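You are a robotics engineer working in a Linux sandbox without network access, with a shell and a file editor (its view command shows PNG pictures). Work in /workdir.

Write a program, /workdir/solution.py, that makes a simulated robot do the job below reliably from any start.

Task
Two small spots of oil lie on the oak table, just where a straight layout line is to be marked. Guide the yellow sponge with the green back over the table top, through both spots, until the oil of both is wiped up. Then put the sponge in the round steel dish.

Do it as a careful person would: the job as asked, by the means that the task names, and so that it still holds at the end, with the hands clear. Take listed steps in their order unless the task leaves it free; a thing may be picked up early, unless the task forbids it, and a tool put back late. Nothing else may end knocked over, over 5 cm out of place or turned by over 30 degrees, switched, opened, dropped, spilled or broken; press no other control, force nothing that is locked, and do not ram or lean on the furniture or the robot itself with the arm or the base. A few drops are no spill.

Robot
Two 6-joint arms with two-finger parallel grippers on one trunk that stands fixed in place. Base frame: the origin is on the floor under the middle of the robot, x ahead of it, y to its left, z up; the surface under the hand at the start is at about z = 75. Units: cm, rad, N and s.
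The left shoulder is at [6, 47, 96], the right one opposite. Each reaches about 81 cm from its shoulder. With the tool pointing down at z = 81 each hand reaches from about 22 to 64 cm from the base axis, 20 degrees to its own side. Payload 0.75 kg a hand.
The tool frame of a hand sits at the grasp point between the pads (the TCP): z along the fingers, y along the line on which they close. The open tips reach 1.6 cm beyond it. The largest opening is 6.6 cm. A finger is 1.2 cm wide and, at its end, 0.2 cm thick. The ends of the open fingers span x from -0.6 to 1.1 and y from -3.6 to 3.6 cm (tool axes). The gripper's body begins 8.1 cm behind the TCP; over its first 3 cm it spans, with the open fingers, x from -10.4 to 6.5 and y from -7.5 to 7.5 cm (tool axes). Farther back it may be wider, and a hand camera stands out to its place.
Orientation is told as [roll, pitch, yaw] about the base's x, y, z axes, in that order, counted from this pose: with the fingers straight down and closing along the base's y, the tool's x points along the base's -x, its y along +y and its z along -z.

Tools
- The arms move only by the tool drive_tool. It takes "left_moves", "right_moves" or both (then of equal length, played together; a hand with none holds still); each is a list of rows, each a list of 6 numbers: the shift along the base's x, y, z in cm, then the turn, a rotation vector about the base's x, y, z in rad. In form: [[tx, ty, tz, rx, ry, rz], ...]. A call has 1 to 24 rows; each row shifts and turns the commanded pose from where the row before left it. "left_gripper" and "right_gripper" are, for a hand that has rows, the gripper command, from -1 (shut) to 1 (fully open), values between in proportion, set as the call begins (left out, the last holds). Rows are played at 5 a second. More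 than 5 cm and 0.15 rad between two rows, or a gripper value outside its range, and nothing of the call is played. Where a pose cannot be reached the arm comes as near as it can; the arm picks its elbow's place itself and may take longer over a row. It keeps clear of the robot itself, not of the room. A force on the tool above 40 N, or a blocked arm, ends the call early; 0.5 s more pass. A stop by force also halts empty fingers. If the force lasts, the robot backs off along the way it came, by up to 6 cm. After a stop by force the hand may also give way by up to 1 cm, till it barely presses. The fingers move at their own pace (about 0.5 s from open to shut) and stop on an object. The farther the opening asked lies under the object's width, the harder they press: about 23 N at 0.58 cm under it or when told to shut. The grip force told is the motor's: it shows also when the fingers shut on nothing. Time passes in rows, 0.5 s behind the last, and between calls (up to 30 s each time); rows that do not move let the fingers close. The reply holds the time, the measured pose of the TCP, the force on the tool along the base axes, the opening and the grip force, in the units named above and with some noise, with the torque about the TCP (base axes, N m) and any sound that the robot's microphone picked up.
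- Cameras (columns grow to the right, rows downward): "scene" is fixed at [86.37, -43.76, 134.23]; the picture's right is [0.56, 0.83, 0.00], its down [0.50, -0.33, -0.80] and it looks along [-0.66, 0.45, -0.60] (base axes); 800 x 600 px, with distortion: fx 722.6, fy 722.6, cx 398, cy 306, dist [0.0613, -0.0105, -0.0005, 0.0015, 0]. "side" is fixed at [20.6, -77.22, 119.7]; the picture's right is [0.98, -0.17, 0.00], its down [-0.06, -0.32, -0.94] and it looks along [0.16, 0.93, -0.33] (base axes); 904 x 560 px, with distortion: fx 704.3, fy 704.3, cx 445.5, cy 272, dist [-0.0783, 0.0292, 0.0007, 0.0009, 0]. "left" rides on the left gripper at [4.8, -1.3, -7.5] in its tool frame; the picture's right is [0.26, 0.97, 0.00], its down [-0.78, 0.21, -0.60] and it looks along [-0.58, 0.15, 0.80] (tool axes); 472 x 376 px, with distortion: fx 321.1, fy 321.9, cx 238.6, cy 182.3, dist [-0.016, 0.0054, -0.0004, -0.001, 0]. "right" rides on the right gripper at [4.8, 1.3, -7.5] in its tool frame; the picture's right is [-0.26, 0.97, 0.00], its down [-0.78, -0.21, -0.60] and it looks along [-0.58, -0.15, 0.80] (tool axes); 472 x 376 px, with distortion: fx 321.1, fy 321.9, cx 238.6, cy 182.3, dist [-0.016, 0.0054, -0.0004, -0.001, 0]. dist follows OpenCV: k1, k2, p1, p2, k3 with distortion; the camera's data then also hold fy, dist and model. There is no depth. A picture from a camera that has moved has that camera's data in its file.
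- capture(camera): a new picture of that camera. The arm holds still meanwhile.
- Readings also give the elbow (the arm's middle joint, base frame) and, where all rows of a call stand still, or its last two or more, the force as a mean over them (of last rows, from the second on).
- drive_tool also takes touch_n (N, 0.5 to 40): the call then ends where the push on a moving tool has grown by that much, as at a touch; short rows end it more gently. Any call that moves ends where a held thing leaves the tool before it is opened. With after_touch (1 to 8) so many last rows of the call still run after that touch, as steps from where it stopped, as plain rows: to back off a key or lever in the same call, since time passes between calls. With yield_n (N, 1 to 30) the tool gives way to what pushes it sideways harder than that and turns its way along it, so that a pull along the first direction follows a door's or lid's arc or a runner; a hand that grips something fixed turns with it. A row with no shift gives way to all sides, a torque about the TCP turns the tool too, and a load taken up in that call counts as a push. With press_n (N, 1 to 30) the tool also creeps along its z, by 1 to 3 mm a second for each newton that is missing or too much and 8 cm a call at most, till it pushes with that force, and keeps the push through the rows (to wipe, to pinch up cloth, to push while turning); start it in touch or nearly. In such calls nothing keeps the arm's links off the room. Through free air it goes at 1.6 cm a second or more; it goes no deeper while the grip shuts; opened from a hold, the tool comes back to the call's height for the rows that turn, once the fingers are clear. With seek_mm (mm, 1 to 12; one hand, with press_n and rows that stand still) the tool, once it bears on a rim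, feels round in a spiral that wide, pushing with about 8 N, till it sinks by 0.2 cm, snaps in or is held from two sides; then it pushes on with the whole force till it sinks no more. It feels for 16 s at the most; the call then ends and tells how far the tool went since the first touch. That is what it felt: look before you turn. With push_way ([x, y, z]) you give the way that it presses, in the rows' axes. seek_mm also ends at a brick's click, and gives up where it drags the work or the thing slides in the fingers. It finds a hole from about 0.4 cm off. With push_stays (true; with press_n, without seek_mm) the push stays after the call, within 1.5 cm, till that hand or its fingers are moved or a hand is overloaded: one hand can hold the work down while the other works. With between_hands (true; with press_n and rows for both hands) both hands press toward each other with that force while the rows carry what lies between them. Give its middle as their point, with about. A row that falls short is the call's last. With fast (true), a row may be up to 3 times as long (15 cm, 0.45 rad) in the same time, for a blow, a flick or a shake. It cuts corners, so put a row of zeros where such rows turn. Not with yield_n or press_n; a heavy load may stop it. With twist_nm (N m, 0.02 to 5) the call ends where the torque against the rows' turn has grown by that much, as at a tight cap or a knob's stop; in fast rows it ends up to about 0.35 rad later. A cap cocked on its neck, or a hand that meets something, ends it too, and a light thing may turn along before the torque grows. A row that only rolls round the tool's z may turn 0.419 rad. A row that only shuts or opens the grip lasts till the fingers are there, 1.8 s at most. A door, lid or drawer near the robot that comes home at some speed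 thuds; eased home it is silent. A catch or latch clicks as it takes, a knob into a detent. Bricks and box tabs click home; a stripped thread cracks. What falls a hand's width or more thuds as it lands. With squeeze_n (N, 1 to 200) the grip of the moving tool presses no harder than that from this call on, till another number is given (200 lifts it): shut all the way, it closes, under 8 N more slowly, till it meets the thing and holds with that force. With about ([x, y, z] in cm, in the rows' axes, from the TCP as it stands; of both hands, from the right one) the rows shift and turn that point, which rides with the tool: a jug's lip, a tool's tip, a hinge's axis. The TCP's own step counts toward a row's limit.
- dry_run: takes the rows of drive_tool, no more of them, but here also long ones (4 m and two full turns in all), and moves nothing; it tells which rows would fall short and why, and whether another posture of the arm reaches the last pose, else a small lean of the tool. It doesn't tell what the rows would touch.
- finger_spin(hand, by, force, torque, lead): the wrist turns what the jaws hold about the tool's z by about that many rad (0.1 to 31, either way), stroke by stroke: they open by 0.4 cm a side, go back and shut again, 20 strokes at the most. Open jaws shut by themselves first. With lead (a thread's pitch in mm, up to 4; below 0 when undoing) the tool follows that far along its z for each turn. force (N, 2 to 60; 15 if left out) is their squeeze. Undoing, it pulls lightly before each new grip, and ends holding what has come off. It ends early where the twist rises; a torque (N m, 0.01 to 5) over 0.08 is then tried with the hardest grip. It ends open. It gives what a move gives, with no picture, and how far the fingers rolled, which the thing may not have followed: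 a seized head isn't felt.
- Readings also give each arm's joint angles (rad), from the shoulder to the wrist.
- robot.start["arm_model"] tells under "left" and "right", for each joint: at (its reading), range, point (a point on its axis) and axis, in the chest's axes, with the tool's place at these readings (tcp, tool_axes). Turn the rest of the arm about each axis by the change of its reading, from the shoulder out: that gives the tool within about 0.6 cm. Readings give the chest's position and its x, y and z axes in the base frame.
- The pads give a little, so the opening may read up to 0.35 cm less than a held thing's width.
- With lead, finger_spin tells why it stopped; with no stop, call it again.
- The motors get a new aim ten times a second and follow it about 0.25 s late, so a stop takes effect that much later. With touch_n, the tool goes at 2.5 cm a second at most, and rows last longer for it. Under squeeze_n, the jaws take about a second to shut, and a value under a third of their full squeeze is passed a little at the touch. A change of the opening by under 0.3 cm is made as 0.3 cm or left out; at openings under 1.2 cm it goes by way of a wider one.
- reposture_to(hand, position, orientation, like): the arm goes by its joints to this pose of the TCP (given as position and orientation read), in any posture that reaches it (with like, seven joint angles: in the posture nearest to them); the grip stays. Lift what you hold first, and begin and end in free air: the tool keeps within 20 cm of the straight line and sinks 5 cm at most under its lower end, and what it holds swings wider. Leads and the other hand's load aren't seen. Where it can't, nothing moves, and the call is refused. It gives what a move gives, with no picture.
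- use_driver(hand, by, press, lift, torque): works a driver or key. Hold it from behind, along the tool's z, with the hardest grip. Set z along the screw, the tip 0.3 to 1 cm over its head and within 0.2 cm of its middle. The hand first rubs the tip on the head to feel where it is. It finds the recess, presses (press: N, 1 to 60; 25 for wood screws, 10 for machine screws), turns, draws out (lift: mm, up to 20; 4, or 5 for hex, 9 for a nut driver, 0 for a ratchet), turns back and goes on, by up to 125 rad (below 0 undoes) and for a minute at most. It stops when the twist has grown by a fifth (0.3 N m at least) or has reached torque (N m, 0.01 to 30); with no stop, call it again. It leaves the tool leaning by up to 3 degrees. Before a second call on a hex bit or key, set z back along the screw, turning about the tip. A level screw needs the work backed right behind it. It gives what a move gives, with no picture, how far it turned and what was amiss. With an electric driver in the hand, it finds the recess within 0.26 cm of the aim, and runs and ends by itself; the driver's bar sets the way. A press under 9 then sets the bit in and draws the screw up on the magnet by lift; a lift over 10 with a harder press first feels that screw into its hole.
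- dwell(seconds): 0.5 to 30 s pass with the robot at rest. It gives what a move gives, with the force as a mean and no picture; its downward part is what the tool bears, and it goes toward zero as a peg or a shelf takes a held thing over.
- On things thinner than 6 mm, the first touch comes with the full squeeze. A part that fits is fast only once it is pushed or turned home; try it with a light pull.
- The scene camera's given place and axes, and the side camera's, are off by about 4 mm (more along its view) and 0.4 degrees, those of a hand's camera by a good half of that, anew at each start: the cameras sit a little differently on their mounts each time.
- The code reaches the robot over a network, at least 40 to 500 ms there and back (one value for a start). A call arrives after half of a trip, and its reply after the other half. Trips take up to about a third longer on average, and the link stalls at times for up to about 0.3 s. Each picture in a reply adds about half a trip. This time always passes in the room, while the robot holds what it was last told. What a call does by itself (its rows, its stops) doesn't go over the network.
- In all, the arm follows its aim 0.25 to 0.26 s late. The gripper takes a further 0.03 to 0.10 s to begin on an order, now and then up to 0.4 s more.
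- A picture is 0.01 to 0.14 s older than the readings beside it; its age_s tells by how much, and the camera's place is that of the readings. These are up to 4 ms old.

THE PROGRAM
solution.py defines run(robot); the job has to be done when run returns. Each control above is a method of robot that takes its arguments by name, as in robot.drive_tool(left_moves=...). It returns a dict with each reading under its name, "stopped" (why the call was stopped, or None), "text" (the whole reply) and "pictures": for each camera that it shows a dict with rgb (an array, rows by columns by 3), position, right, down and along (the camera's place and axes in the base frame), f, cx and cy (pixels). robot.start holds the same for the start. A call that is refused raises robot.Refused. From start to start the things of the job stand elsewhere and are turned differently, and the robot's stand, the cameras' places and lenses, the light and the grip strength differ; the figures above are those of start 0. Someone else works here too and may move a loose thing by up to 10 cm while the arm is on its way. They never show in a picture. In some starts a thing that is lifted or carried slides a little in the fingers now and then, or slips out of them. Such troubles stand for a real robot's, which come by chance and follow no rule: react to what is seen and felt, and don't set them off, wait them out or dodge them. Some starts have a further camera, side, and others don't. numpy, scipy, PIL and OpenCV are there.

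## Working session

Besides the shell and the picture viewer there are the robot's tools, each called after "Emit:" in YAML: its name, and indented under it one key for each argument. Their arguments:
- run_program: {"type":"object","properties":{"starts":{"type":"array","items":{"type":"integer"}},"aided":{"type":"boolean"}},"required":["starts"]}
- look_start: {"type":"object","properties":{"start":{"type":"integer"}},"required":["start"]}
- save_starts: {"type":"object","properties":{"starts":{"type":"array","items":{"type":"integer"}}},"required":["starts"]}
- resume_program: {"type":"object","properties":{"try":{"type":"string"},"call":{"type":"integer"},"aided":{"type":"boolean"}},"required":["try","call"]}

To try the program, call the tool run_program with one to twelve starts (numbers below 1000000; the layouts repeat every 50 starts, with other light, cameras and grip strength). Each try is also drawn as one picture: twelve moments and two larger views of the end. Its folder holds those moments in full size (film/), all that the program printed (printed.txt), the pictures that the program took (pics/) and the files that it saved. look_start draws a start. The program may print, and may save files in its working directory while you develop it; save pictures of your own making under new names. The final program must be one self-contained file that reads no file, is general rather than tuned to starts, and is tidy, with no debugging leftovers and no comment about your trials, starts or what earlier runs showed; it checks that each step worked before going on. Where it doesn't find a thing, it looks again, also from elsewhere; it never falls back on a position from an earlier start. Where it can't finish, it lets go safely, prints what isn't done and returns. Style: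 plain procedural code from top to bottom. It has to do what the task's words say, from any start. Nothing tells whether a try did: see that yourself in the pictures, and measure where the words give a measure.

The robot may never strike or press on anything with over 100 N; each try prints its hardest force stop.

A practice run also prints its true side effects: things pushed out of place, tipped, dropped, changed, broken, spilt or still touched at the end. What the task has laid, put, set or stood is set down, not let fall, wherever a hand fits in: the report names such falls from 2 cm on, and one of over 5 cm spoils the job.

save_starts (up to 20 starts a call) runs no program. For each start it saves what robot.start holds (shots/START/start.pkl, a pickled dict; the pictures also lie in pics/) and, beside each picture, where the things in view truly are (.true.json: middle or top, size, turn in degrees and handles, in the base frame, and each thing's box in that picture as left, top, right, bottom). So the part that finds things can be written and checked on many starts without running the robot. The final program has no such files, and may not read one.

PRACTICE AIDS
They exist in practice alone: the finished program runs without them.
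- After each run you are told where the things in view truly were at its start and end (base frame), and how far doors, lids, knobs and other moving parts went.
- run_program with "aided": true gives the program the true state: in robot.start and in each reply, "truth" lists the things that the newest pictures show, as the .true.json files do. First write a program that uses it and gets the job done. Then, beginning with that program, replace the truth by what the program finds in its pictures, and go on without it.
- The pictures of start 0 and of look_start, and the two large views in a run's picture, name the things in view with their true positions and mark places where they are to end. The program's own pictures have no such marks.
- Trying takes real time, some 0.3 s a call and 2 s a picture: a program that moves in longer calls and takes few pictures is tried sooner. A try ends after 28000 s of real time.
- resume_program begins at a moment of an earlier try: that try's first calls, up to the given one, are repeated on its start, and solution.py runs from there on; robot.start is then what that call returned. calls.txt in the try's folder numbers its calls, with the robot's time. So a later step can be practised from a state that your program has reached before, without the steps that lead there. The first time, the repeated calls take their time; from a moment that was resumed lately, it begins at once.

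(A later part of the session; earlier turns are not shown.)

```bash
cd /workdir && cmp main.py main_v9.py && wc -l main.py && cat main.py
```

```text
932 main.py
"""Wipes two oil spots off the table with the sponge, then sets the sponge in the steel dish. Units: cm, rad."""
import cv2
import numpy as np
from scipy.ndimage import map_coordinates
from scipy.optimize import least_squares
from scipy.spatial.transform import Rotation

TABLE = 75.0
SPONGE = np.array([9.4, 6.4, 3.2])
SPONGE_RADIUS = 5.4
DISH_RADIUS, DISH_HEIGHT, DISH_FLOOR = 7.5, 4.2, 1.4
CELL = 0.15
AREA = np.array([16.0, -42.0, 70.0, 42.0])
DOWN = np.diag([-1.0, 1.0, -1.0])
TIP = np.array([0.3, 0.0, 1.6])
UP = np.array([0.0, 0.0, 1.0])
JAW = 3.3
WRIST = 20.0
LINK = 30.0
REACH = 57.0
STRAIGHT_WRIST = 41.0
NEAREST_X = 30.0
GRIP = 0.1
DEPTH = 1.9
HOOK = 0.24
WORK_TILT = 0.4
GOOD_FIT = 0.17
MOST_RUBS = 8
MOST_ROUNDS = 12
SIDE = {"left": 1, "right": -1}
OTHER = {"left": "right", "right": "left"}

state = {}


# Geometry

def turn(axis, angle):
    return Rotation.from_euler(axis, angle).as_matrix()


def rotvec(R):
    return Rotation.from_matrix(R).as_rotvec()


def wrap(angle, period=2 * np.pi):
    return (angle + period / 2) % period - period / 2


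def heading(angle):
    return np.stack([np.cos(angle), np.sin(angle)], -1)


def attitude(yaw, tilt=0.0, roll=0.0):
    """Tool axes for fingers that point down, lean outward by tilt and sideways by roll."""
    return turn("z", yaw) @ turn("x", roll) @ turn("y", -tilt) @ DOWN


def project(pic, points):
    d = np.asarray(points, float) - pic["position"]
    depth = np.maximum(d @ pic["along"], 1e-3)
    x, y = np.clip(d @ pic["right"] / depth, -1.5, 1.5), np.clip(d @ pic["down"] / depth, -1.5, 1.5)
    k1, k2, p1, p2, k3 = pic.get("dist", np.zeros(5))
    r2 = x * x + y * y
    gain = 1 + r2 * (k1 + r2 * (k2 + r2 * k3))
    u = x * gain + 2 * p1 * x * y + p2 * (r2 + 2 * x * x)
    v = y * gain + p1 * (r2 + 2 * y * y) + 2 * p2 * x * y
    return np.stack([pic["f"] * u + pic["cx"], pic.get("fy", pic["f"]) * v + pic["cy"]], -1)


def rays(pic, pixels):
    K = np.array([[pic["f"], 0, pic["cx"]], [0, pic.get("fy", pic["f"]), pic["cy"]], [0, 0, 1.0]])
    dist = np.asarray(pic.get("dist", np.zeros(5)), float)
    n = cv2.undistortPoints(np.asarray(pixels, float).reshape(-1, 1, 2), K, dist).reshape(-1, 2)
    d = n[:, :1] * pic["right"] + n[:, 1:] * pic["down"] + pic["along"]
    return d / np.linalg.norm(d, axis=1, keepdims=True)


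def on_plane(pic, pixels, z):
    d = rays(pic, pixels)
    return pic["position"] + d * (z - pic["position"][2]) / np.minimum(d[:, 2:], -1e-3)


def sample(image, pixels):
    return map_coordinates(image, [pixels[..., 1], pixels[..., 0]], order=1, mode="nearest")


def camera_offset(pic, tcp, R, views):
    """How far a hand camera sits off its given place, from the edges of the open fingers in several views."""
    image = cv2.GaussianBlur(np.log(np.float32(views)[..., 0] + 40).mean(0), (0, 0), 0.8)
    finger = np.array([[1.11, 4.0, 0.2], [0.8, 3.5, 1.6], [0.8, 3.3, 1.6],
                       [-0.19, 3.3, 1.6], [-0.53, 3.37, 0.2], [0.4, 3.5, 0.6]])
    points, normals = [], []
    for corners in (finger, finger * [1, -1, 1]):
        px = project(pic, tcp + corners @ R.T)
        for a, b in ((0, 1), (2, 3), (3, 4)):
            points.extend(np.linspace(corners[a], corners[b], 12)[1:-1])
            n = np.array([px[b, 1] - px[a, 1], px[a, 0] - px[b, 0]])
            normals.extend([-n / np.linalg.norm(n) * np.sign(n @ (px[5] - px[a]))] * 10)
    points, normals, best = np.array(points), 1.5 * np.array(normals), np.zeros(3)
    for span, count in ((0.7, 19), (0.1, 9), (0.03, 7)):
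        steps = np.linspace(-span, span, count)
        offsets = best + np.stack(np.meshgrid(steps, steps, steps), -1).reshape(-1, 3)
        px = project(pic, tcp + (points - offsets[:, None]) @ R.T)
        contrast = (sample(image, px + normals) - sample(image, px - normals)).mean(1)
        best = offsets[np.argmax(contrast)]
    return best


# Seeing the sponge

def white_balance(views):
    """Gains for red, green and blue that give the wood its usual colour, whatever the camera's cast."""
    red, green, blue = np.float32([view[::4, ::4] for view in views]).reshape(-1, 3).T + 1
    wood = (abs(green / blue - 1.6) < 0.3) & (abs(green / red - 0.76) < 0.16) & (red > 90) & (red < 250)
    if wood.sum() < 100:
        return np.ones(3)
    return np.array([np.median((green / red)[wood]) / 0.79, 1, np.median((green / blue)[wood]) / 1.5])


def green_mask(pic):
    red, green, blue = cv2.split(cv2.GaussianBlur(np.float32(pic["rgb"] * pic["balance"]), (0, 0), 0.8))
    mask = ((green > 1.09 * red + 2) & (green > 1.06 * blue + 1)).astype(np.uint8)
    for operation in (cv2.MORPH_CLOSE, cv2.MORPH_OPEN):
        mask = cv2.morphologyEx(mask, operation, np.ones((3, 3)))
    return mask


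def finger_masks(pic, tcp, R):
    masks = []
    finger = np.array([[0.8, 3.3, 1.6], [0.8, 3.5, 1.6], [-0.19, 3.3, 1.6], [-0.19, 3.5, 1.6],
                       [2.1, 3.4, -4], [2.1, 5.5, -4], [-1.6, 3.4, -4], [-1.6, 5.5, -4]])
    for corners in (finger, finger * [1, -1, 1]):
        hull = cv2.convexHull(project(pic, tcp + corners @ R.T).astype(np.int32))
        masks.append(cv2.dilate(cv2.fillConvexPoly(np.zeros(pic["rgb"].shape[:2], np.uint8), hull, 1), np.ones((13, 13))))
    return np.array(masks)


def green_patches(pic):
    """Outline of each green patch, and those of its edge points that nothing hides."""
    mask = green_mask(pic)
    red, green, _ = cv2.split(cv2.GaussianBlur(pic["rgb"].astype(np.float32), (0, 0), 0.8))
    patches = []
    for contour in cv2.findContours(mask, cv2.RETR_EXTERNAL, cv2.CHAIN_APPROX_NONE)[0]:
        if cv2.contourArea(contour) < 200:
            continue
        outline = contour[:, 0].astype(float)
        along = np.roll(outline, -4, 0) - np.roll(outline, 4, 0)
        normal = along[:, ::-1] * [-1, 1] / (np.linalg.norm(along, axis=1, keepdims=True) + 1e-9)
        across = outline[:, None] + np.arange(-3, 4.1, 0.5)[:, None] * normal[:, None]
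        profile = sample(red - green if "fingers" in pic else red, across)
        inside, outside = profile[:, 0], profile[:, -1]
        share = np.clip((profile - inside[:, None]) / np.maximum(outside - inside, 1)[:, None], 0, 1)
        edge = outline + normal * (4.25 - 0.5 * share.sum(1, keepdims=True))
        if "fingers" in pic:
            free = (outside > inside + 10) & (sample(pic["fingers"].max(0), outline) == 0)
        else:
            free = outside > np.maximum(inside + 35, 1.8 * inside)
        free &= np.all((outline > 4) & (outline < np.array(mask.shape[::-1]) - 5), axis=1)
        if free.sum() > 30:
            patches.append((outline, edge[free]))
    return patches


def sponge_axes(q):
    return turn("xy", q[4:]) @ turn("z", q[3])


def outline_gap(q, origin, directions):
    """Angle by which each ray misses the outline of the green back of a sponge at q."""
    R = sponge_axes(q)
    o, d = (origin - q[:3]) @ R, directions @ R
    gaps = []
    for z in (-0.1, -0.35, -0.7):
        t = (z - o[2]) / np.minimum(d[:, 2], -1e-3)
        a = np.abs(o[:2] + t[:, None] * d[:, :2]) - (SPONGE[:2] / 2 - 0.8)
        gaps.append((np.linalg.norm(np.maximum(a, 0), axis=1) + np.minimum(a.max(1), 0) - 0.8) / t)
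    return np.min(gaps, 0)


def fit_sponge(pic, edge, guess, height_play, lean_play):
    """Sponge pose q = (middle of its top, yaw, two leans) that fits the edge, and the misfit in cm."""
    d, weight = rays(pic, edge), np.sqrt(60 / len(edge))

    def residuals(q):
        gaps = outline_gap(q, pic["position"], d) * pic["f"] * weight
        return np.r_[gaps, 0.5 * (q[2] - guess[2]) / height_play, 0.5 * (q[4:] - guess[4:]) / lean_play]

    q = least_squares(residuals, guess, loss="soft_l1", f_scale=0.5, x_scale=[1, 1, 1, 0.2, 0.2, 0.2], max_nfev=60).x
    distances = (q[2] - pic["position"][2]) / np.minimum(d[:, 2], -1e-3)
    return q, np.percentile(abs(outline_gap(q, pic["position"], d) * distances), 90)


def find_sponge(pic):
    fits = []
    for outline, edge in green_patches(pic):
        top = TABLE + SPONGE[2] + DISH_FLOOR
        if np.linalg.norm(on_plane(pic, outline, top)[:, :2].mean(0) - state["dish"]) > DISH_RADIUS:
            top -= DISH_FLOOR
        xy = on_plane(pic, outline, top)[:, :2].astype(np.float32)
        centre, size, angle = cv2.minAreaRect(xy)
        if 25 < cv2.contourArea(xy) < 110 and np.all((AREA[:2] < centre) & (centre < AREA[2:])):
            guess = np.r_[centre, top, np.radians(angle + 90 * (size[1] > size[0])), 0, 0]
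            fits.append(fit_sponge(pic, edge, guess, 0.01, 0.001))
    return min(fits, key=lambda fit: fit[1])[0] if fits else None


def sponge_corners(q, margin):
    return q[:3] + np.array([[1, 1, 0], [1, -1, 0], [-1, -1, 0], [-1, 1, 0]]) * (SPONGE / 2 + margin) @ sponge_axes(q).T


def sponge_moved(pic, earlier, q):
    """Whether the sponge, in full view in the earlier picture, now covers a place that was not green there."""
    now, before = green_mask(pic), green_mask(earlier)
    place = cv2.fillConvexPoly(np.zeros_like(now), project(pic, sponge_corners(q, 0)).astype(np.int32), 1)
    if before[place > 0].mean() < 0.85:
        return False
    labels = cv2.connectedComponents(now)[1]
    sponge = np.isin(labels, labels[(now & place) > 0])
    return np.sum(sponge > cv2.dilate(before, np.ones((5, 5)))) > 0.02 * place.sum()


# Seeing the oil, the dish and the free table

def unclipped(rgb):
    """The picture with overexposed green and red of the wood estimated from its blue."""
    red, green, blue = cv2.split(rgb.astype(np.float32))
    green = np.where((green > 250) & (blue < 225), np.maximum(green, 1.45 * blue), green)
    red = np.where((red > 250) & (blue < 225), np.maximum(red, 1.25 * green), red)
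    return cv2.merge([red, green, blue])


def plan_view(pic, z):
    """The picture laid onto the plane z, as log colour relative to the wood, and which cells it shows."""
    x, y = np.meshgrid(np.arange(AREA[0], AREA[2], CELL), np.arange(AREA[1], AREA[3], CELL), indexing="ij")
    px = project(pic, np.stack([x, y, np.full_like(x, z)], -1)).astype(np.float32)
    seen = np.all((px > 1) & (px < np.array(pic["rgb"].shape[1::-1]) - 2), axis=-1)
    view = cv2.remap(unclipped(pic["rgb"]), px[..., 0], px[..., 1], cv2.INTER_LINEAR, borderMode=cv2.BORDER_REPLICATE)
    colour = np.log(cv2.GaussianBlur(view, (0, 0), 1.0) + 5)
    wood = seen & (colour[..., 0] - colour[..., 2] > 0.25) & (colour[..., 0] > np.log(110))
    if wood.sum() < 500:
        return colour, np.zeros_like(seen)
    return colour - np.median(colour[wood], 0), seen


def disc(radius):
    n = int(radius / CELL)
    return (np.hypot(*np.mgrid[-n:n + 1, -n:n + 1]) <= radius / CELL).astype(np.uint8)


def table_top(pic):
    colour, seen = plan_view(pic, TABLE)
    red, green, blue = cv2.split(colour)
    top = seen & (abs(green - red) < 0.2) & (abs(blue - green + 0.085) < 0.365) & (green > -0.6)
    return colour, top


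def local_contrast(value, top):
    coded = np.where(top, np.clip(value * 200 + 128, 0, 255), 128).astype(np.uint8)
    return value - (cv2.medianBlur(coded, 81).astype(np.float32) - 128) / 200


def oil_map(pic):
    colour, top = table_top(pic)
    blue, dark = local_contrast(colour[..., 2] - colour[..., 1], top), local_contrast(-colour[..., 1], top)
    top = cv2.erode(top.astype(np.uint8), disc(0.3)) > 0
    oily = top & (dark < 0.35) & ((abs(blue) > 0.075) | (dark > 0.09) & (blue < 0))
    clean = top & (abs(blue) < 0.06) & (dark < 0.08)
    return oily.astype(np.uint8), clean


def find_oil(pic):
    """Points covered by the two spots: round patches whose colour departs from the wood all round them."""
    oily, clean = oil_map(pic)
    oily = cv2.morphologyEx(oily, cv2.MORPH_CLOSE, disc(0.3))
    _, gaps, sizes, _ = cv2.connectedComponentsWithStats(1 - oily, connectivity=4)
    oily |= (sizes[:, cv2.CC_STAT_AREA] * CELL ** 2 < 20)[gaps]
    count, labels = cv2.connectedComponents(cv2.morphologyEx(oily, cv2.MORPH_OPEN, disc(0.9)))
    spots = []
    for k in range(1, count):
        blob = (labels == k).astype(np.uint8)
        ring = cv2.dilate(blob, disc(1.1)) > cv2.dilate(blob, disc(0.5))
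        if 8 < blob.sum() * CELL ** 2 < 40 and clean[ring].mean() > 0.6:
            spots.append((clean[ring].mean(), np.argwhere(blob) * CELL + AREA[:2]))
    if not spots:
        return None
    oil = np.vstack([points for _, points in sorted(spots, key=lambda spot: -spot[0])[:2]])
    return oil if 9 < np.ptp(oil, axis=0).max() < 22 else None


def steel_map(pic):
    colour, seen = plan_view(pic, TABLE + DISH_HEIGHT)
    red, green, blue = cv2.split(colour)
    grey = np.clip((blue - red - 0.12) / 0.2, 0, 1)
    return grey * (seen & (green - red < 0.55) & (green > -1.25)), (1 - grey) * (seen & (green > -0.9))


def fit_rim(steel, wood, centre):
    """Centre of the dish near a guess, and how many rim points agree with it."""
    ways, radii = heading(np.linspace(0, 2 * np.pi, 120, endpoint=False)), DISH_RADIUS + np.arange(-1.3, 1.3, 0.1)
    cells = ((centre - AREA[:2] + radii[:, None] * ways[:, None]) / CELL)[..., ::-1]
    profile = sample(steel, cells)
    good = (profile[:, :3].mean(1) > 0.7) & (sample(wood, cells[:, -4:]).mean(1) > 0.8)
    if good.sum() < 10:
        return centre, 0
    rim = centre + ways[good] * (radii[0] - 0.05 + 0.1 * profile[good].sum(1, keepdims=True))
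    fit = least_squares(lambda c: np.linalg.norm(rim - c, axis=1) - DISH_RADIUS, centre, loss="cauchy", f_scale=0.15)
    return fit.x, np.sum(abs(fit.fun) < 0.3)


def find_dish(pic):
    steel, wood = steel_map(pic)
    r = np.hypot(*np.mgrid[-60:61, -60:61]) * CELL
    inner, ring = abs(r - DISH_RADIUS + 1.5) < 1.0, abs(r - DISH_RADIUS - 0.8) < 0.6
    score = cv2.filter2D(steel, -1, inner / inner.sum(), borderType=cv2.BORDER_CONSTANT)
    score += cv2.filter2D(wood, -1, ring / ring.sum() - inner / inner.sum(), borderType=cv2.BORDER_CONSTANT)
    centre, support = fit_rim(steel, wood, np.array(np.unravel_index(np.argmax(score), score.shape)) * CELL + AREA[:2])
    return centre if support >= 45 else None


def cells_of(xy):
    return np.round((xy - AREA[:2]) / CELL).astype(np.int32)[:, ::-1].copy()


def free_places(pic, q):
    """Places on the bare table top, with the room round each."""
    free = table_top(pic)[1].astype(np.uint8)
    corners = sponge_corners(q, 1.2)
    hidden = np.vstack([corners, on_plane(pic, project(pic, corners), TABLE)])[:, :2]
    cv2.fillConvexPoly(free, cv2.convexHull(cells_of(hidden)), 1)
    free = np.pad(cv2.morphologyEx(free, cv2.MORPH_CLOSE, disc(0.3)), 1)
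    room = cv2.distanceTransform(free, cv2.DIST_L2, 5)[1:-1:7, 1:-1:7] * CELL
    places = np.argwhere(room > 2) * 7 * CELL + AREA[:2]
    return places, room[room > 2]


# Moving

def measured(hand):
    reading = state["reading"]
    return np.array(reading[hand + "_position"], float), turn("xyz", reading[hand + "_orientation"]) @ DOWN


def holding(hand):
    return state["reading"][hand + "_gripper_force"] > 2 and state["reading"][hand + "_grip_width"] < 5
< truncated lines 348-602 >
... patches = cv2.connectedComponents(green_mask(pic))[1]
        return not np.intersect1d(*[patches[mask > 0] for mask in pic["fingers"]]).any()
    fingers = fingertips(hand, q) - np.arange(6)[:, None, None] * (measured(hand)[1][:, 2] @ sponge_axes(q))
    outside = np.maximum(abs(fingers + SPONGE[2] / 2 * UP) - SPONGE / 2, 0)
    return np.linalg.norm(outside, axis=-1).min() > 0.6


def shake(hand, row):
    send(hand, [list(row), [0.0] * 6, list(-row), [0.0] * 6] * 3, fast=True)


def rise(hand, z):
    for lead in (1.0, 0.3, 0.3):
        lack = z - measured(hand)[0][2]
        position, R = state["aim"][hand]
        if lack < 0.3 or not drive(hand, [(position + (lack + lead) * UP, R)], speed=0.9):
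            return


def level_jaws(hand, tips):
    position, R = state["aim"][hand]
    roll = np.clip((tips[0, 2] - tips[1, 2]) / (2 * JAW), -0.15, 0.15)
    level = Rotation.from_rotvec(roll * np.cross(R[:, 1], UP)).as_matrix() @ R
    if abs(roll) > 0.02:
        drive(hand, [(position + (R - level) @ TIP, level)], speed=0.3)


def slide(hand, way, distance, height):
    """Moves the hand along way in short steps that keep it at the given height."""
    start, R = measured(hand)[0], state["aim"][hand][1]
    sag = 1.5 * max(0.0, -way[:2] @ heading(bearing(hand, start[:2])))
    for _ in range(8):
        position = measured(hand)[0]
        rest = distance - (position - start) @ way
        step = min(rest, 1.4) * way + np.clip(height - position[2] + sag, -0.6, 1.6) * UP
        sag = 0.0
        if rest < 0.3 or not drive(hand, [(state["aim"][hand][0] + step, R)], speed=0.7):
            return


def slide_off(hand, q, back):
    """Draws the open fingers off the end of the sponge, and puts it back if it comes along."""
    place = q[:2]
    beyond, depth = (0.3, 1.6) if np.linalg.norm(place - state["dish"]) < DISH_RADIUS else (1.8, 2.2)
    for attempt in range(3):
        if attempt:
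            position, R = state["aim"][hand]
            drive(hand, [], grip=GRIP)
            drive(hand, [(np.r_[position[:2] + place - q[:2], measured(hand)[0][2]], R)], speed=0.7)
            drive(hand, [], grip=1)
            q, misfit = sight_sponge(hand, np.r_[place, q[2:]])
            if misfit > GOOD_FIT:
                break
        tips = fingertips(hand, q)
        along, _, height = tips.mean(0)
        level_jaws(hand, tips)
        slide(hand, back, along + SPONGE[0] / 2 + beyond, measured(hand)[0][2] + np.clip(-depth - height, -0.8, 0.6))
        q, misfit = sight_sponge(hand, q)
        if misfit > GOOD_FIT or np.linalg.norm(q[4:]) > 0.35 or fingertips(hand, q)[:, 0].mean() < 0.6 - SPONGE[0] / 2:
            break
    return q


def let_go(hand):
    """Opens the hand and frees it from the sponge, which may stay wedged in the open jaws."""
    was_holding = holding(hand)
    drive(hand, [], grip=1)
    tcp, R = measured(hand)
    along = np.cross(R[:, 1], UP)
    q, misfit = sight_sponge(hand, np.r_[tcp + 0.3 * UP, np.arctan2(along[1], along[0]), 0, 0])
    if fingers_free(hand, q, misfit):
        return True
    depths = -fingertips(hand, q)[:, 2] if misfit < GOOD_FIT else np.full(2, DEPTH)
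    if misfit < GOOD_FIT and (was_holding or depths.min() > 1.2):
        q = slide_off(hand, q, -along)
    for attempt in range(3):
        if attempt:
            drive(hand, [], grip=GRIP)
            drive(hand, [], grip=1)
        for row in (np.r_[0, 0, 0, 0.4 * UP], np.r_[0, 0, 0, 0.4 * UP], np.r_[0, 0, 0, 0.3 * along], np.r_[3 * R[:, 1], 0, 0, 0]):
            rise(hand, tcp[2] + depths.mean() + 1.4)
            q, misfit = sight_sponge(hand, q)
            if fingers_free(hand, q, misfit):
                return True
            shake(hand, row)
    return False


# Carrying

def held_pose(xy, yaw, height):
    """Tool pose that holds the sponge level, this high over the table at xy."""
    held = state["held"]
    return np.r_[xy + held["shift"] - held["ahead"] * heading(yaw), held["floor"] + height], turn("z", yaw) @ held["R"]


def has_slid(hand):
    return abs(overhang(hand, state["held"]["tilt"]) - state["held"]["overhang"]) > 2.6


def gap_to_path(point, start, end):
    way = end - start
    return np.linalg.norm(start + way * np.clip((point - start) @ way / (way @ way + 1e-9), 0, 1) - point)


def carry(hand, xy, yaw):
    position, R = state["aim"][hand]
    near_dish = gap_to_path(state["dish"], position[:2] - state["held"]["shift"], xy) < DISH_RADIUS + SPONGE_RADIUS + 0.8
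    height = DISH_HEIGHT + 3.3 if near_dish else 4.5
    lifted = np.r_[position[:2], state["held"]["floor"] + height]
    if lifted[2] > position[2] + 0.3 and not (drive(hand, [(lifted, R)], speed=1.2) and holding(hand)):
        return False
    return drive(hand, [held_pose(xy, yaw, height)], speed=1.8) and holding(hand)


def set_down(hand, xy, yaw, floor=0.0):
    goal, R = held_pose(xy, yaw, floor)
    for height, trust in ((1.3, [0.6, 0.6, 0]), (0.0, [0.6, 0.6, 1])):
        error = np.clip(measured(hand)[0] - state["aim"][hand][0], -0.8, 0.8)
        if not (drive(hand, [(goal + height * UP - trust * error, R)], speed=0.7) and holding(hand)):
            return False
    return True


def place_costs(places, room, oil_gap):
    to_oil = np.linalg.norm(places[:, None] - state["oil"][::10], axis=2).min(1)
    to_dish = np.linalg.norm(places - state["dish"], axis=1)
    lacks = np.array([7 - room, NEAREST_X - places[:, 0], oil_gap - to_oil, DISH_RADIUS + 7.5 - to_dish])
    return [3, 5, 3, 3] @ np.maximum(lacks, 0)


def hand_over(hand, taker, places, room):
    """Sets the sponge down on a free place where the taker can get a good grip on it."""
    facing, costs, options = bearing(taker, places), place_costs(places, room, 9.0), []
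    for skew in (0.0, 0.2, 0.4):
        yaws = bearing(hand, places) + SIDE[taker] * skew
        taking = stretch(taker, places, facing + wrap(yaws - facing, np.pi), WORK_TILT)
        far = np.maximum(stretch(hand, places, yaws, state["held"]["tilt"]), taking)
        strain = 3 * np.maximum(far - REACH + 1.5, 0) + 2 * np.maximum(STRAIGHT_WRIST + 5 - taking, 0)
        total = costs + strain + 0.2 * far + 3 * skew
        options.append((total.min(), places[total.argmin()], yaws[total.argmin()]))
    _, place, yaw = min(options, key=lambda option: option[0])
    return carry(hand, place, yaw) and set_down(hand, place, yaw)


def waiting_place(hand, places, room):
    """A free place to hold the sponge over, where the arm hides neither the oil nor the dish."""
    oil = state["oil"]
    lean = WRIST * np.sin(WORK_TILT) * heading(bearing(hand, places))
    tcp = np.c_[places, np.full(len(places), TABLE + 6)]
    wrist = np.c_[places - lean, tcp[:, 2] + WRIST * np.cos(WORK_TILT)]
    span = np.linalg.norm(wrist - state["shoulder"][hand], axis=1)
    clearance = view_clearance(hand, tcp, wrist, [oil[oil[:, 1].argmin()], oil[oil[:, 1].argmax()], state["dish"]]).min(0)
    costs = place_costs(places, room, 11) + 5 * np.maximum(span - REACH, 0) + 2 * np.maximum(15 - clearance, 0)
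    return places[np.argmin(costs + 0.1 * np.linalg.norm(places - oil.mean(0), axis=1))]


# Wiping

def stroke_ends(target):
    """Ends of a straight stroke through both spots, shifted toward the target and clear of the dish."""
    oil = state["oil"]
    centre = oil.mean(0)
    along, across = np.linalg.svd(oil - centre, full_matrices=False)[2]
    across = across * np.sign((state["dish"] - centre) @ across)
    span = (oil - centre) @ along
    ends = centre + np.outer([span.min() - SPONGE_RADIUS - 1, span.max() + SPONGE_RADIUS + 1], along)
    limit = gap_to_path(state["dish"], *ends) - DISH_RADIUS - SPONGE_RADIUS - 1.2
    return ends + across * np.clip(min((target.mean(0) - centre) @ across, limit), -2.8, 2.8)


def rub(hand, target, press, waiting):
    here = measured(hand)[0][:2]
    near, far = sorted(stroke_ends(target), key=lambda end: np.linalg.norm(end - here))
    path = [near, far, near] + [far] * int(np.linalg.norm(far - waiting) < np.linalg.norm(near - waiting))
    if not carry(hand, near, bearing(hand, near)):
        return False
    for xy in path:
        if not (drive(hand, [held_pose(xy, bearing(hand, xy), -press)], speed=0.9) and holding(hand)):
            return False
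    return True


def oil_region():
    region = np.zeros(np.ceil((AREA[2:] - AREA[:2]) / CELL).astype(int), np.uint8)
    return cv2.fillConvexPoly(region, cv2.convexHull(cells_of(state["oil"])), 1)


def oil_left(pic):
    oily, _ = oil_map(pic)
    left = cv2.morphologyEx(oily, cv2.MORPH_OPEN, disc(0.45)) & cv2.dilate(oil_region(), disc(1.5))
    return np.argwhere(left) * CELL + AREA[:2]


def film_change(pic, earlier):
    """How much the look of the oiled stretch changed between two pictures; a thin film still changes."""
    (now, top), (before, _) = table_top(pic), table_top(earlier)
    change = cv2.GaussianBlur((now - before).mean(2), (0, 0), 0.5 / CELL)
    region = oil_region() > 0
    if top[region].mean() < 0.9:
        return np.inf
    return abs(local_contrast(change, top))[region & top].max()


def wipe(hand, waiting):
    """Rubs until the spots are gone and a further rub changes nothing; a small mark that outlasts it is the wood's grain."""
    target, press, earlier = state["oil"], 0.5, None
    dish = find_dish(picture("scene"))
    while state["rubs"] < MOST_RUBS:
        state["rubs"] += 1
        state["dish"] = state["dish"] if dish is None else dish
        press = min(press, 1.1, state["held"]["spare"])
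        if not (rub(hand, target, press, waiting) and carry(hand, waiting, bearing(hand, waiting))) or has_slid(hand):
            return False
        pic = picture("scene")
        left = oil_left(pic)
        if earlier is not None and len(left) < 0.15 * len(state["oil"]) and film_change(pic, earlier) < 0.02:
            return True
        if len(left):
            target, press = left, press + 0.3
        dish, earlier = find_dish(pic), pic
    return False


# Putting the sponge in the dish

def dish_in_place():
    for camera in state["fixed"]:
        centre, support = fit_rim(*steel_map(picture(camera)), state["dish"])
        if support >= 18 and np.linalg.norm(centre - state["dish"]) < (0.6 if camera == "scene" else 1.5):
            return True
    return False


def put_in_dish(hand, waiting):
    """Finds the dish anew, checks from above it that it is still there and sets the sponge on its floor."""
    for attempt in range(3):
        dish = search(find_dish) if carry(hand, waiting, bearing(hand, waiting)) else None
        if dish is None:
            return False
        unmoved = attempt > 0 and np.linalg.norm(dish - state["dish"]) < 0.6
        state["dish"], yaw = dish, bearing(hand, dish)
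        place = dish + 0.7 * heading(yaw)
        if hand != working_hand(dish) and stretch(hand, place, yaw, state["held"]["tilt"]) > REACH + 2:
            return False
        if not carry(hand, place, yaw) or has_slid(hand):
            return False
        if dish_in_place() or unmoved:
            return set_down(hand, place, yaw, DISH_FLOOR)
    return False


def push_off_rim(seen):
    """Looks closely at a sponge in or by the dish; if it rests on the rim, nudges it off and returns True."""
    hand = working_hand(seen[:2])
    yaw, rim = bearing(hand, seen[:2]), TABLE + DISH_HEIGHT
    R = attitude(yaw, WORK_TILT)
    drive(hand, [(np.r_[seen[:2] - 6 * heading(yaw), rim + 10], R)], speed=4, grip=1)
    for quarter in (0, np.pi / 2):
        q, misfit = sight_sponge(hand, np.r_[seen[:2], rim + 2, seen[3] + quarter, 0, 0])
        if misfit < GOOD_FIT:
            break
    corners, normal = sponge_corners(q, 0), sponge_axes(q)[:, 2]
    on_rim = misfit < GOOD_FIT and corners[:, 2].max() > rim + 2
    if on_rim:
        middle = (q[:3] - SPONGE[2] / 2 * normal)[:2]
        distance = np.linalg.norm(state["dish"] - middle)
        way, travel = (state["dish"] - middle) / distance, distance + 0.5
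        if distance > DISH_RADIUS - 2 and normal[:2] @ way < -0.2:
            way, travel = -way, DISH_RADIUS + SPONGE_RADIUS + 2 - distance
        behind = np.min((np.vstack([corners, corners - SPONGE[2] * normal])[:, :2] - middle) @ way)
        start = np.r_[middle + (behind - 1.5) * way, rim + 1.6] - R @ TIP
        if drive(hand, [(start + 7 * UP, R)], grip=-1) and drive(hand, [(start, R)], speed=1):
            slide(hand, np.r_[way, 0], travel - behind - 2.5, start[2])
            slide(hand, np.r_[-way, 0], 3.5, start[2] + 0.5)
        let_go(hand)
    withdraw(hand)
    return on_rim


# The job

def begin(robot):
    start = robot.start
    state.update(robot=robot, reading=start, rubs=0, fixed=[name for name in ("scene", "side") if name in start["pictures"]])
    state["aim"] = {hand: measured(hand) for hand in SIDE}
    state["views"] = {camera: [pic["rgb"]] for camera, pic in start["pictures"].items()}
    state["mount"] = {hand: np.zeros(3) for hand in SIDE}
    state["shoulder"] = {hand: np.array(start["arm_model"][hand]["point"][1]) + start["chest position"] for hand in SIDE}


def run(robot):
    begin(robot)
    for hand in SIDE:
        withdraw(hand)
        calibrate(hand)
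    state["oil"] = search(find_oil)
    if state["oil"] is None:
        state["oil"] = find_oil(robot.start["pictures"]["scene"])
    if state["oil"] is None:
        print("Not done: the oil spots were not found.")
        return
    wiped = placed = False
    for rounds_left in range(MOST_ROUNDS, -1, -1):
        state["dish"] = search(find_dish)
        q = None if state["dish"] is None else search(find_sponge)
        if q is None:
            break
        distance = np.linalg.norm(q[:2] - state["dish"])
        if distance < DISH_RADIUS + SPONGE_RADIUS + 1 and push_off_rim(q):
            continue
        if distance < DISH_RADIUS / 2 and (placed or not rounds_left):
            print("Done." if wiped else "Not done: the sponge is in the dish, but the oil is not all wiped up.")
            return
        if not rounds_left:
            break
        pic = picture("scene")
        places, room = free_places(pic, q)
        worker = working_hand(state["dish"] if wiped else state["oil"].mean(0))
        hand, yaw, tilt = plan_grasp(q, worker)
        placed = False
        if grasp(hand, q, yaw, tilt, pic):
            if hand == worker and tilt > 0:
                waiting = waiting_place(hand, places, room)
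                wiped = wiped or wipe(hand, waiting)
                placed = holding(hand) and (wiped or state["rubs"] == MOST_RUBS) and put_in_dish(hand, waiting)
            if holding(hand) and not placed:
                hand_over(hand, working_hand(state["dish"]) if wiped else worker, places, room)
        if not let_go(hand):
            print("The sponge does not come off the open fingers.")
            break
        withdraw(hand)
    print("Not done: the sponge is not in the dish" + ("." if wiped else " and the oil is not all wiped up."))
```

```bash
cd /workdir && cat endview.py && ls && python endview.py 049
```

```text
"""first and last scene picture of each run, seen from above, contrast raised"""
import sys, glob, numpy as np, cv2
from common import loadpic, rectify
import main as M
tiles = []
for run in sorted(glob.glob(f"runs/{sys.argv[1]}_start*"), key=lambda r: int(r.split("start")[1])):
    files = sorted(glob.glob(run + "/pics/*_scene.png"))
    first, last = loadpic(files[0]), loadpic(files[-1])
    oil = M.find_oil(first)
    c = oil.mean(0) if oil is not None else np.array([36, -10])
    a, b = [rectify(p, 75, c[0] - 8, c[0] + 26, c[1] - 16, c[1] + 16, 0.13)[:260, :245, ::-1].copy() for p in (first, last)]
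    cv2.putText(a, run.split("_")[1], (3, 14), 0, 0.5, (0, 0, 255), 1)
    tiles.append(np.vstack([a, b]))
while len(tiles) % 6: tiles.append(0 * tiles[0])
cv2.imwrite("view/m.png", np.vstack([np.hstack(tiles[i:i + 6]) for i in range(0, len(tiles), 6)]))
cast.pkl
common.py
det.py
dev.py
e.py
edit.py
endview.py
exp1.py
exp2.py
exp3.py
exp4.py
exp5.py
exp6.py
exp7.py
exp_head.py
explib.py
hand.pkl
lib.py
lib_old.py
log.txt
main.py
main_v1.py
main_v2.py
main_v3.py
main_v4.py
main_v5.py
main_v6.py
main_v7.py
main_v8.py
main_v9.py
mont.py
oilfilm.py
overlay.py
pics
refit.pkl
runs
screen.pkl
screen_old.pkl
shots
solution.py
spfit.py
spfit2.py
start0
t_bal.py
t_cast.py
t_cast2.py
t_cast3.py
t_cast4.py
t_conv.py
t_edge.py
t_film.py
t_fixed.py
t_hand.py
t_left.py
t_mask.py
t_oh.py
t_oil.py
t_over.py
t_refit.py
t_screen.py
t_sig.py
t_sight.py
t_start.py
tab.py
tipcal.py
tmp1.py
trace_old.py
view
vis.py
```

View /workdir/view/m.png

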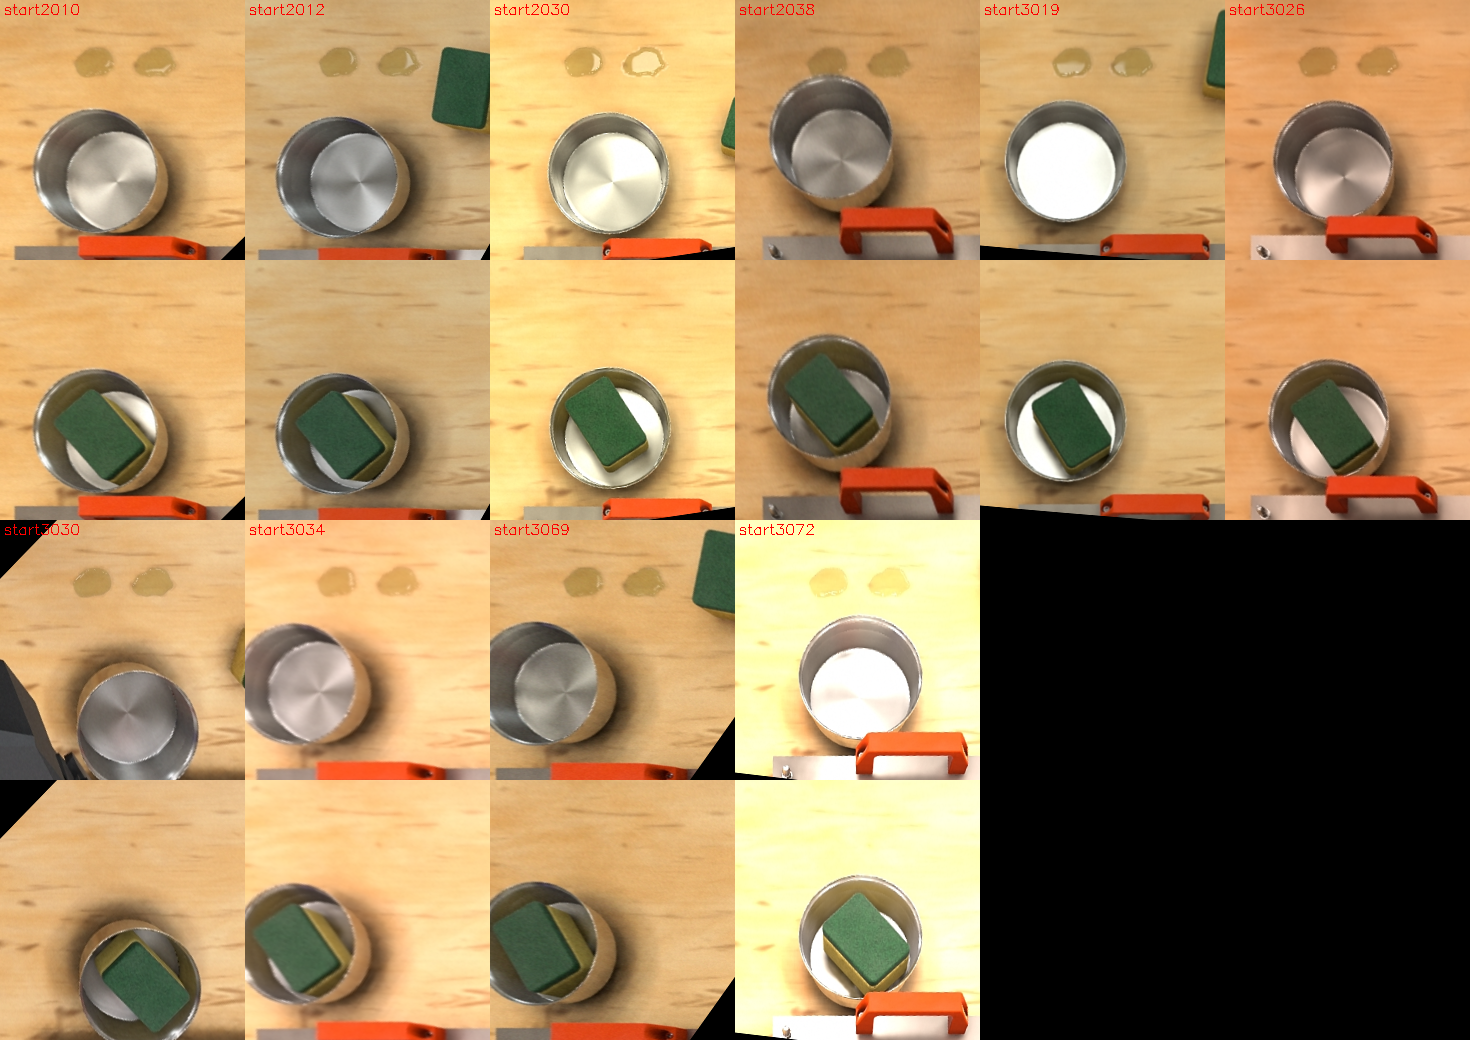

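```bash
cd /workdir && sed -n 345,605p main.py
```

```text
    return state["reading"][hand + "_gripper_force"] > 2 and state["reading"][hand + "_grip_width"] < 5


def send(hand, rows, **options):
    """One call of drive_tool; returns why it was stopped, or None."""
    try:
        state["reading"] = state["robot"].drive_tool(**{hand + "_moves": rows}, **options)
        stopped = state["reading"]["stopped"]
    except state["robot"].Refused as refusal:
        stopped = f"refused: {refusal}"
    if stopped:
        state["aim"][hand] = measured(hand)
    return stopped


def play(hand, poses, speed, grip):
    """Moves the aim through the poses at speed cm a row; returns why it was stopped, or None."""
    position, R = state["aim"][hand]
    rows = []
    for goal, goal_R in poses:
        shift, spin = goal - position, rotvec(goal_R @ R.T)
        count = int(np.ceil(max(1, np.linalg.norm(shift) / speed, np.linalg.norm(spin) / min(0.12, 0.15 * speed))))
        rows += [(np.r_[shift, spin] / count).tolist()] * count
        position, R = goal, goal_R
    rows += [[0.0] * 6] * (2 if poses else 4)
    fingers = {} if grip is None else {hand + "_gripper": grip}
    for k in range(0, len(rows), 24):
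        stopped = send(hand, rows[k:k + 24], **fingers)
        if stopped:
            return stopped
    state["aim"][hand] = position, R
    return None


def drive(hand, poses, speed=2.5, grip=None):
    """Plays the poses, and goes on where the soft sponge only gave in the grip; True if the hand got there."""
    for _ in range(4):
        stopped = play(hand, poses, speed, grip)
        if not stopped or "left the tool" not in stopped or not holding(hand):
            break
    (aim, aim_R), (position, R) = state["aim"][hand], measured(hand)
    if np.linalg.norm(position - aim) > 4.5 or np.linalg.norm(rotvec(R @ aim_R.T)) > 0.25:
        state["aim"][hand] = position, R
        return False
    return not stopped


def picture(camera):
    pic = dict(state["robot"].capture(camera=camera)["pictures"][camera], balance=white_balance(state["views"][camera]))
    if camera in SIDE:
        pic["position"] = pic["position"] + measured(camera)[1] @ state["mount"][camera]
        pic["fingers"] = finger_masks(pic, *measured(camera))
    return pic


def calibrate(hand):
    """Adds a view of the open, empty fingers; what lies behind them differs from view to view and averages out."""
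    pic = state["robot"].capture(camera=hand)["pictures"][hand]
    state["views"][hand].append(pic["rgb"])
    state["mount"][hand] = camera_offset(pic, *measured(hand), state["views"][hand])


def bearing(hand, xy):
    d = xy - state["shoulder"][hand][:2]
    return np.arctan2(d[..., 1], d[..., 0])


def stretch(hand, xy, yaw, tilt):
    """Level distance from the shoulder to the wrist with the tool at xy."""
    return np.linalg.norm(xy - WRIST * np.sin(tilt) * heading(yaw) - state["shoulder"][hand][:2], axis=-1)


def view_clearance(hand, tcp, wrist, targets):
    """For each target on the table and each place of the arm: how far the arm stays off the scene camera's view of it."""
    camera, reach = state["robot"].start["pictures"]["scene"]["position"], wrist - state["shoulder"][hand]
    span = np.linalg.norm(reach, axis=1, keepdims=True)
    upward = UP - reach * reach[:, 2:] / span ** 2
    upward /= np.linalg.norm(upward, axis=1, keepdims=True)
    elbow = wrist - reach / 2 + upward * np.sqrt(np.maximum(LINK ** 2 - span ** 2 / 4, 0))
    arm = np.concatenate([np.linspace(tcp, wrist, 4), np.linspace(wrist, elbow, 4)]) - camera
    sights = [np.r_[xy, TABLE] - camera for xy in targets]
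    return np.array([np.linalg.norm(np.cross(arm, sight), axis=2).min(0) / np.linalg.norm(sight) for sight in sights])


def rest_pose(hand):
    """A pose near the shoulder in which the arm leaves the middle of the table in view."""
    offsets = np.array([[24, -3, 6], [26, 24, 6], [12, -22, 10]]) * [1, SIDE[hand], 1]
    yaws = np.array([-0.3, 0.6, -0.7]) * SIDE[hand]
    tcp = state["shoulder"][hand] + offsets
    clearance = view_clearance(hand, tcp, tcp + WRIST * UP, [(x, y) for x in (32, 44, 56) for y in (-20, 0, 20)])
    best = np.argmin(np.maximum(12 - clearance, 0).mean(0) + [0, 0.3, 0.6])
    return tcp[best], attitude(yaws[best])


def withdraw(hand):
    position, R = state["aim"][hand]
    if position[2] < TABLE + 14:
        drive(hand, [(np.r_[position[:2] - 2 * heading(bearing(hand, position[:2])), TABLE + 18], R)], speed=2)
    if np.linalg.norm(position - rest_pose(hand)[0]) > 1:
        drive(hand, [rest_pose(hand)], speed=4)


def search(finder):
    """Applies the finder to the fixed cameras, then to views from the hands."""
    for camera in state["fixed"]:
        found = finder(picture(camera))
        if found is not None:
            return found
    for hand, x, y in (("left", 30, 18), ("right", 30, -18), ("left", 36, 8), ("right", 38, -14), ("left", 24, 30)):
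        if not holding(hand):
            xy = np.array([x, y], float)
            drive(hand, [(np.r_[xy, TABLE + 24], attitude(0.5 * bearing(hand, xy), -0.25))], speed=4)
            found = finder(picture(hand))
            withdraw(hand)
            if found is not None:
                return found
    return None


# Taking and releasing the sponge

def working_hand(xy):
    return min(SIDE, key=lambda hand: np.linalg.norm(xy - state["shoulder"][hand][:2]))


def plan_grasp(q, worker):
    """Hand, yaw and tilt for taking the sponge across its width; the working hand if it reaches."""
    helper, plans = OTHER[worker], []
    for hand, tilt in ((worker, WORK_TILT), (worker, 0.0), (helper, 0.0), (helper, 0.35), (helper, 0.5), (worker, 0.55)):
        yaw = bearing(hand, q[:2]) + wrap(q[3] - bearing(hand, q[:2]), np.pi)
        span = stretch(hand, q[:2], yaw, tilt)
        cramped = max(0, NEAREST_X - 2 - q[0], STRAIGHT_WRIST - span) * (tilt > 0)
        plans.append((max(span, REACH) + cramped, hand, yaw, tilt))
    return min(plans, key=lambda plan: plan[0])[1:]


def sight_sponge(hand, guess):
    """Sponge pose and misfit from the hand's own camera."""
    pic = picture(hand)
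    patches = green_patches(pic)
    if not patches:
        return guess, np.inf
    outline, edge = max(patches, key=lambda patch: len(patch[1]))
    middle = on_plane(pic, outline, guess[2])[:, :2].mean(0)
    fits = []
    for xy in (guess[:2], middle, middle - 2 * heading(guess[3]), middle + 2 * heading(guess[3])):
        q, misfit = fit_sponge(pic, edge, np.r_[xy, guess[2:4], 0, 0], 2.0, 0.07)
        fits.append((q, misfit + np.maximum(abs(q - guess)[2:] - [4, 0.8, 0.5, 0.5], 0).sum()))
        if fits[-1][1] < GOOD_FIT / 3:
            break
    return min(fits, key=lambda fit: fit[1])


def fingertips(hand, q):
    """Both open fingertips in the sponge's frame."""
    tcp, R = measured(hand)
    return (tcp + (TIP + [[0, -JAW, 0], [0, JAW, 0]]) @ R.T - q[:3]) @ sponge_axes(q)


def hook_poses(hand, q, side, tilt, along, targets):
    """Aims that bring one fingertip to each (gap from the sponge's side, height over its top, roll), this far along it."""
    aim, aim_R = state["aim"][hand]
    R, axes, tip = measured(hand)[1], sponge_axes(q), TIP + [0, side * JAW, 0]
    now = fingertips(hand, q)[max(side, 0)]
    poses = []
    for gap, height, roll in targets:
        goal_R = axes @ attitude(0, tilt, -side * roll)
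        shift = axes @ ([along, side * (SPONGE[1] / 2 + gap), height] - now)
        poses.append((aim + shift + (R - goal_R) @ tip, goal_R @ R.T @ aim_R))
    return poses


def straddle(hand, q, side, tilt):
    """Works the open jaws down over the sponge, which is nearly as wide as they open.

    One finger is dipped beside the sponge and drawn against it, then the hand rolls level and sinks.
    It is not drawn back while it sinks, since the arm sags on its way inward.
    Returns the sponge's pose before the first touch and at the end, or None.
    """
    untouched, hooked = q, False
    for leeway in (4.5, 1.0, 1.0) + (1.5,) * 7:
        before = q
        q, misfit = sight_sponge(hand, before)
        if misfit > GOOD_FIT or np.linalg.norm(q[:2] - before[:2]) > leeway or abs(q[3] - before[3]) > leeway / 7:
            break
        tips = fingertips(hand, q)
        gap, height = side * tips[max(side, 0), 1] - SPONGE[1] / 2, tips[max(side, 0), 2]
        if height > -0.25 and not hooked:
            untouched = q
        if np.linalg.norm(q[4:] - untouched[4:]) > 0.1:
            break
        if hooked and (np.ptp(tips[:, 2]) > 0.6 or np.any(abs(tips[:, :2].mean(0)) > [1.8, 0.28])):
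            break
        if hooked and tips[:, 2].mean() < -1.42:
            return untouched, q
        along = max(0.9 * np.tan(tilt), tips[:, 0].max() if hooked else 0)
        if hooked:
            targets, speed = [(0.05, -DEPTH, 0)], 0.3
        elif height > 2.8 or gap < -0.25:
            targets, speed = [(1.1, 1.5, HOOK)], 0.8
        elif height > -0.25:
            targets, speed = [(0.5, -0.55, HOOK)], 0.4
        elif gap > 0.25:
            targets, speed = [(-0.25, height + 0.2 * (height < -0.5), HOOK)], 0.25
        else:
            targets, speed, hooked = [(-0.25, -0.5, 0.03), (-0.3, -1.1, 0)], 0.25, True
        if not drive(hand, hook_poses(hand, q, side, tilt, along, targets), speed):
            break
    return None


def overhang(hand, tilt):
    """How far the held sponge seems to reach out ahead of the fingers."""
    pic, (tcp, R) = picture(hand), measured(hand)
    steps = np.arange(0, 10, 0.1)
    middle_line = tcp + steps[:, None] * (R @ [-np.cos(tilt), 0, np.sin(tilt)])
    return 0.1 * np.cumprod(sample(green_mask(pic), project(pic, middle_line))).sum()


def grasp(hand, seen, yaw, tilt, scene):
    """Takes the sponge and notes how it sits in the hand and where the table is for this arm."""
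    side = 1 if wrap(yaw - bearing(hand, seen[:2])) > 0 else -1
    R = attitude(yaw, tilt, -side * HOOK)
    above = seen[:3] + 5 * UP - R @ TIP
    high = above + np.r_[-3 * heading(bearing(hand, seen[:2])) * (stretch(hand, seen[:2], yaw, tilt) > 35), 7]
    for position, speed in ((high, 4), (above, 1.5)):
        if not drive(hand, [(position, R)], speed, grip=1):
            return False
        calibrate(hand)
    if sponge_moved(picture("scene"), scene, seen):
        return False
    sightings = straddle(hand, np.r_[seen[:3], yaw, 0, 0], side, tilt)
    if sightings is None:
        return False
    untouched, q = sightings
    depth = -fingertips(hand, q)[:, 2].min()
    drive(hand, [], grip=GRIP)
    tcp, R = measured(hand)
    pitch = np.arcsin(R[:, 2] @ sponge_axes(q)[:, 0])
    raised = q[2] - TABLE - SPONGE[2]
    state["held"] = {
        "shift": untouched[:2] - seen[:2],
        "ahead": (q[:2] - tcp[:2]) @ heading(q[3]),
        "floor": tcp[2] - (raised if seen[2] > TABLE + SPONGE[2] + 0.5 else 0),
        "spare": SPONGE[2] - depth,
        "R": turn("z", -q[3]) @ turn("xy", np.clip(untouched[4:], -0.05, 0.05)) @ attitude(q[3], pitch),
        "tilt": tilt,
        "overhang": overhang(hand, tilt)}
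    return holding(hand)


def fingers_free(hand, q, misfit):
    """Whether the open fingers are clear of the sponge; without a good fit, whether it leaves a gap to one of them."""
    if misfit > GOOD_FIT:
        pic = picture(hand)
        patches = cv2.connectedComponents(green_mask(pic))[1]
        return not np.intersect1d(*[patches[mask > 0] for mask in pic["fingers"]]).any()
    fingers = fingertips(hand, q) - np.arange(6)[:, None, None] * (measured(hand)[1][:, 2] @ sponge_axes(q))
    outside = np.maximum(abs(fingers + SPONGE[2] / 2 * UP) - SPONGE / 2, 0)
    return np.linalg.norm(outside, axis=-1).min() > 0.6
```

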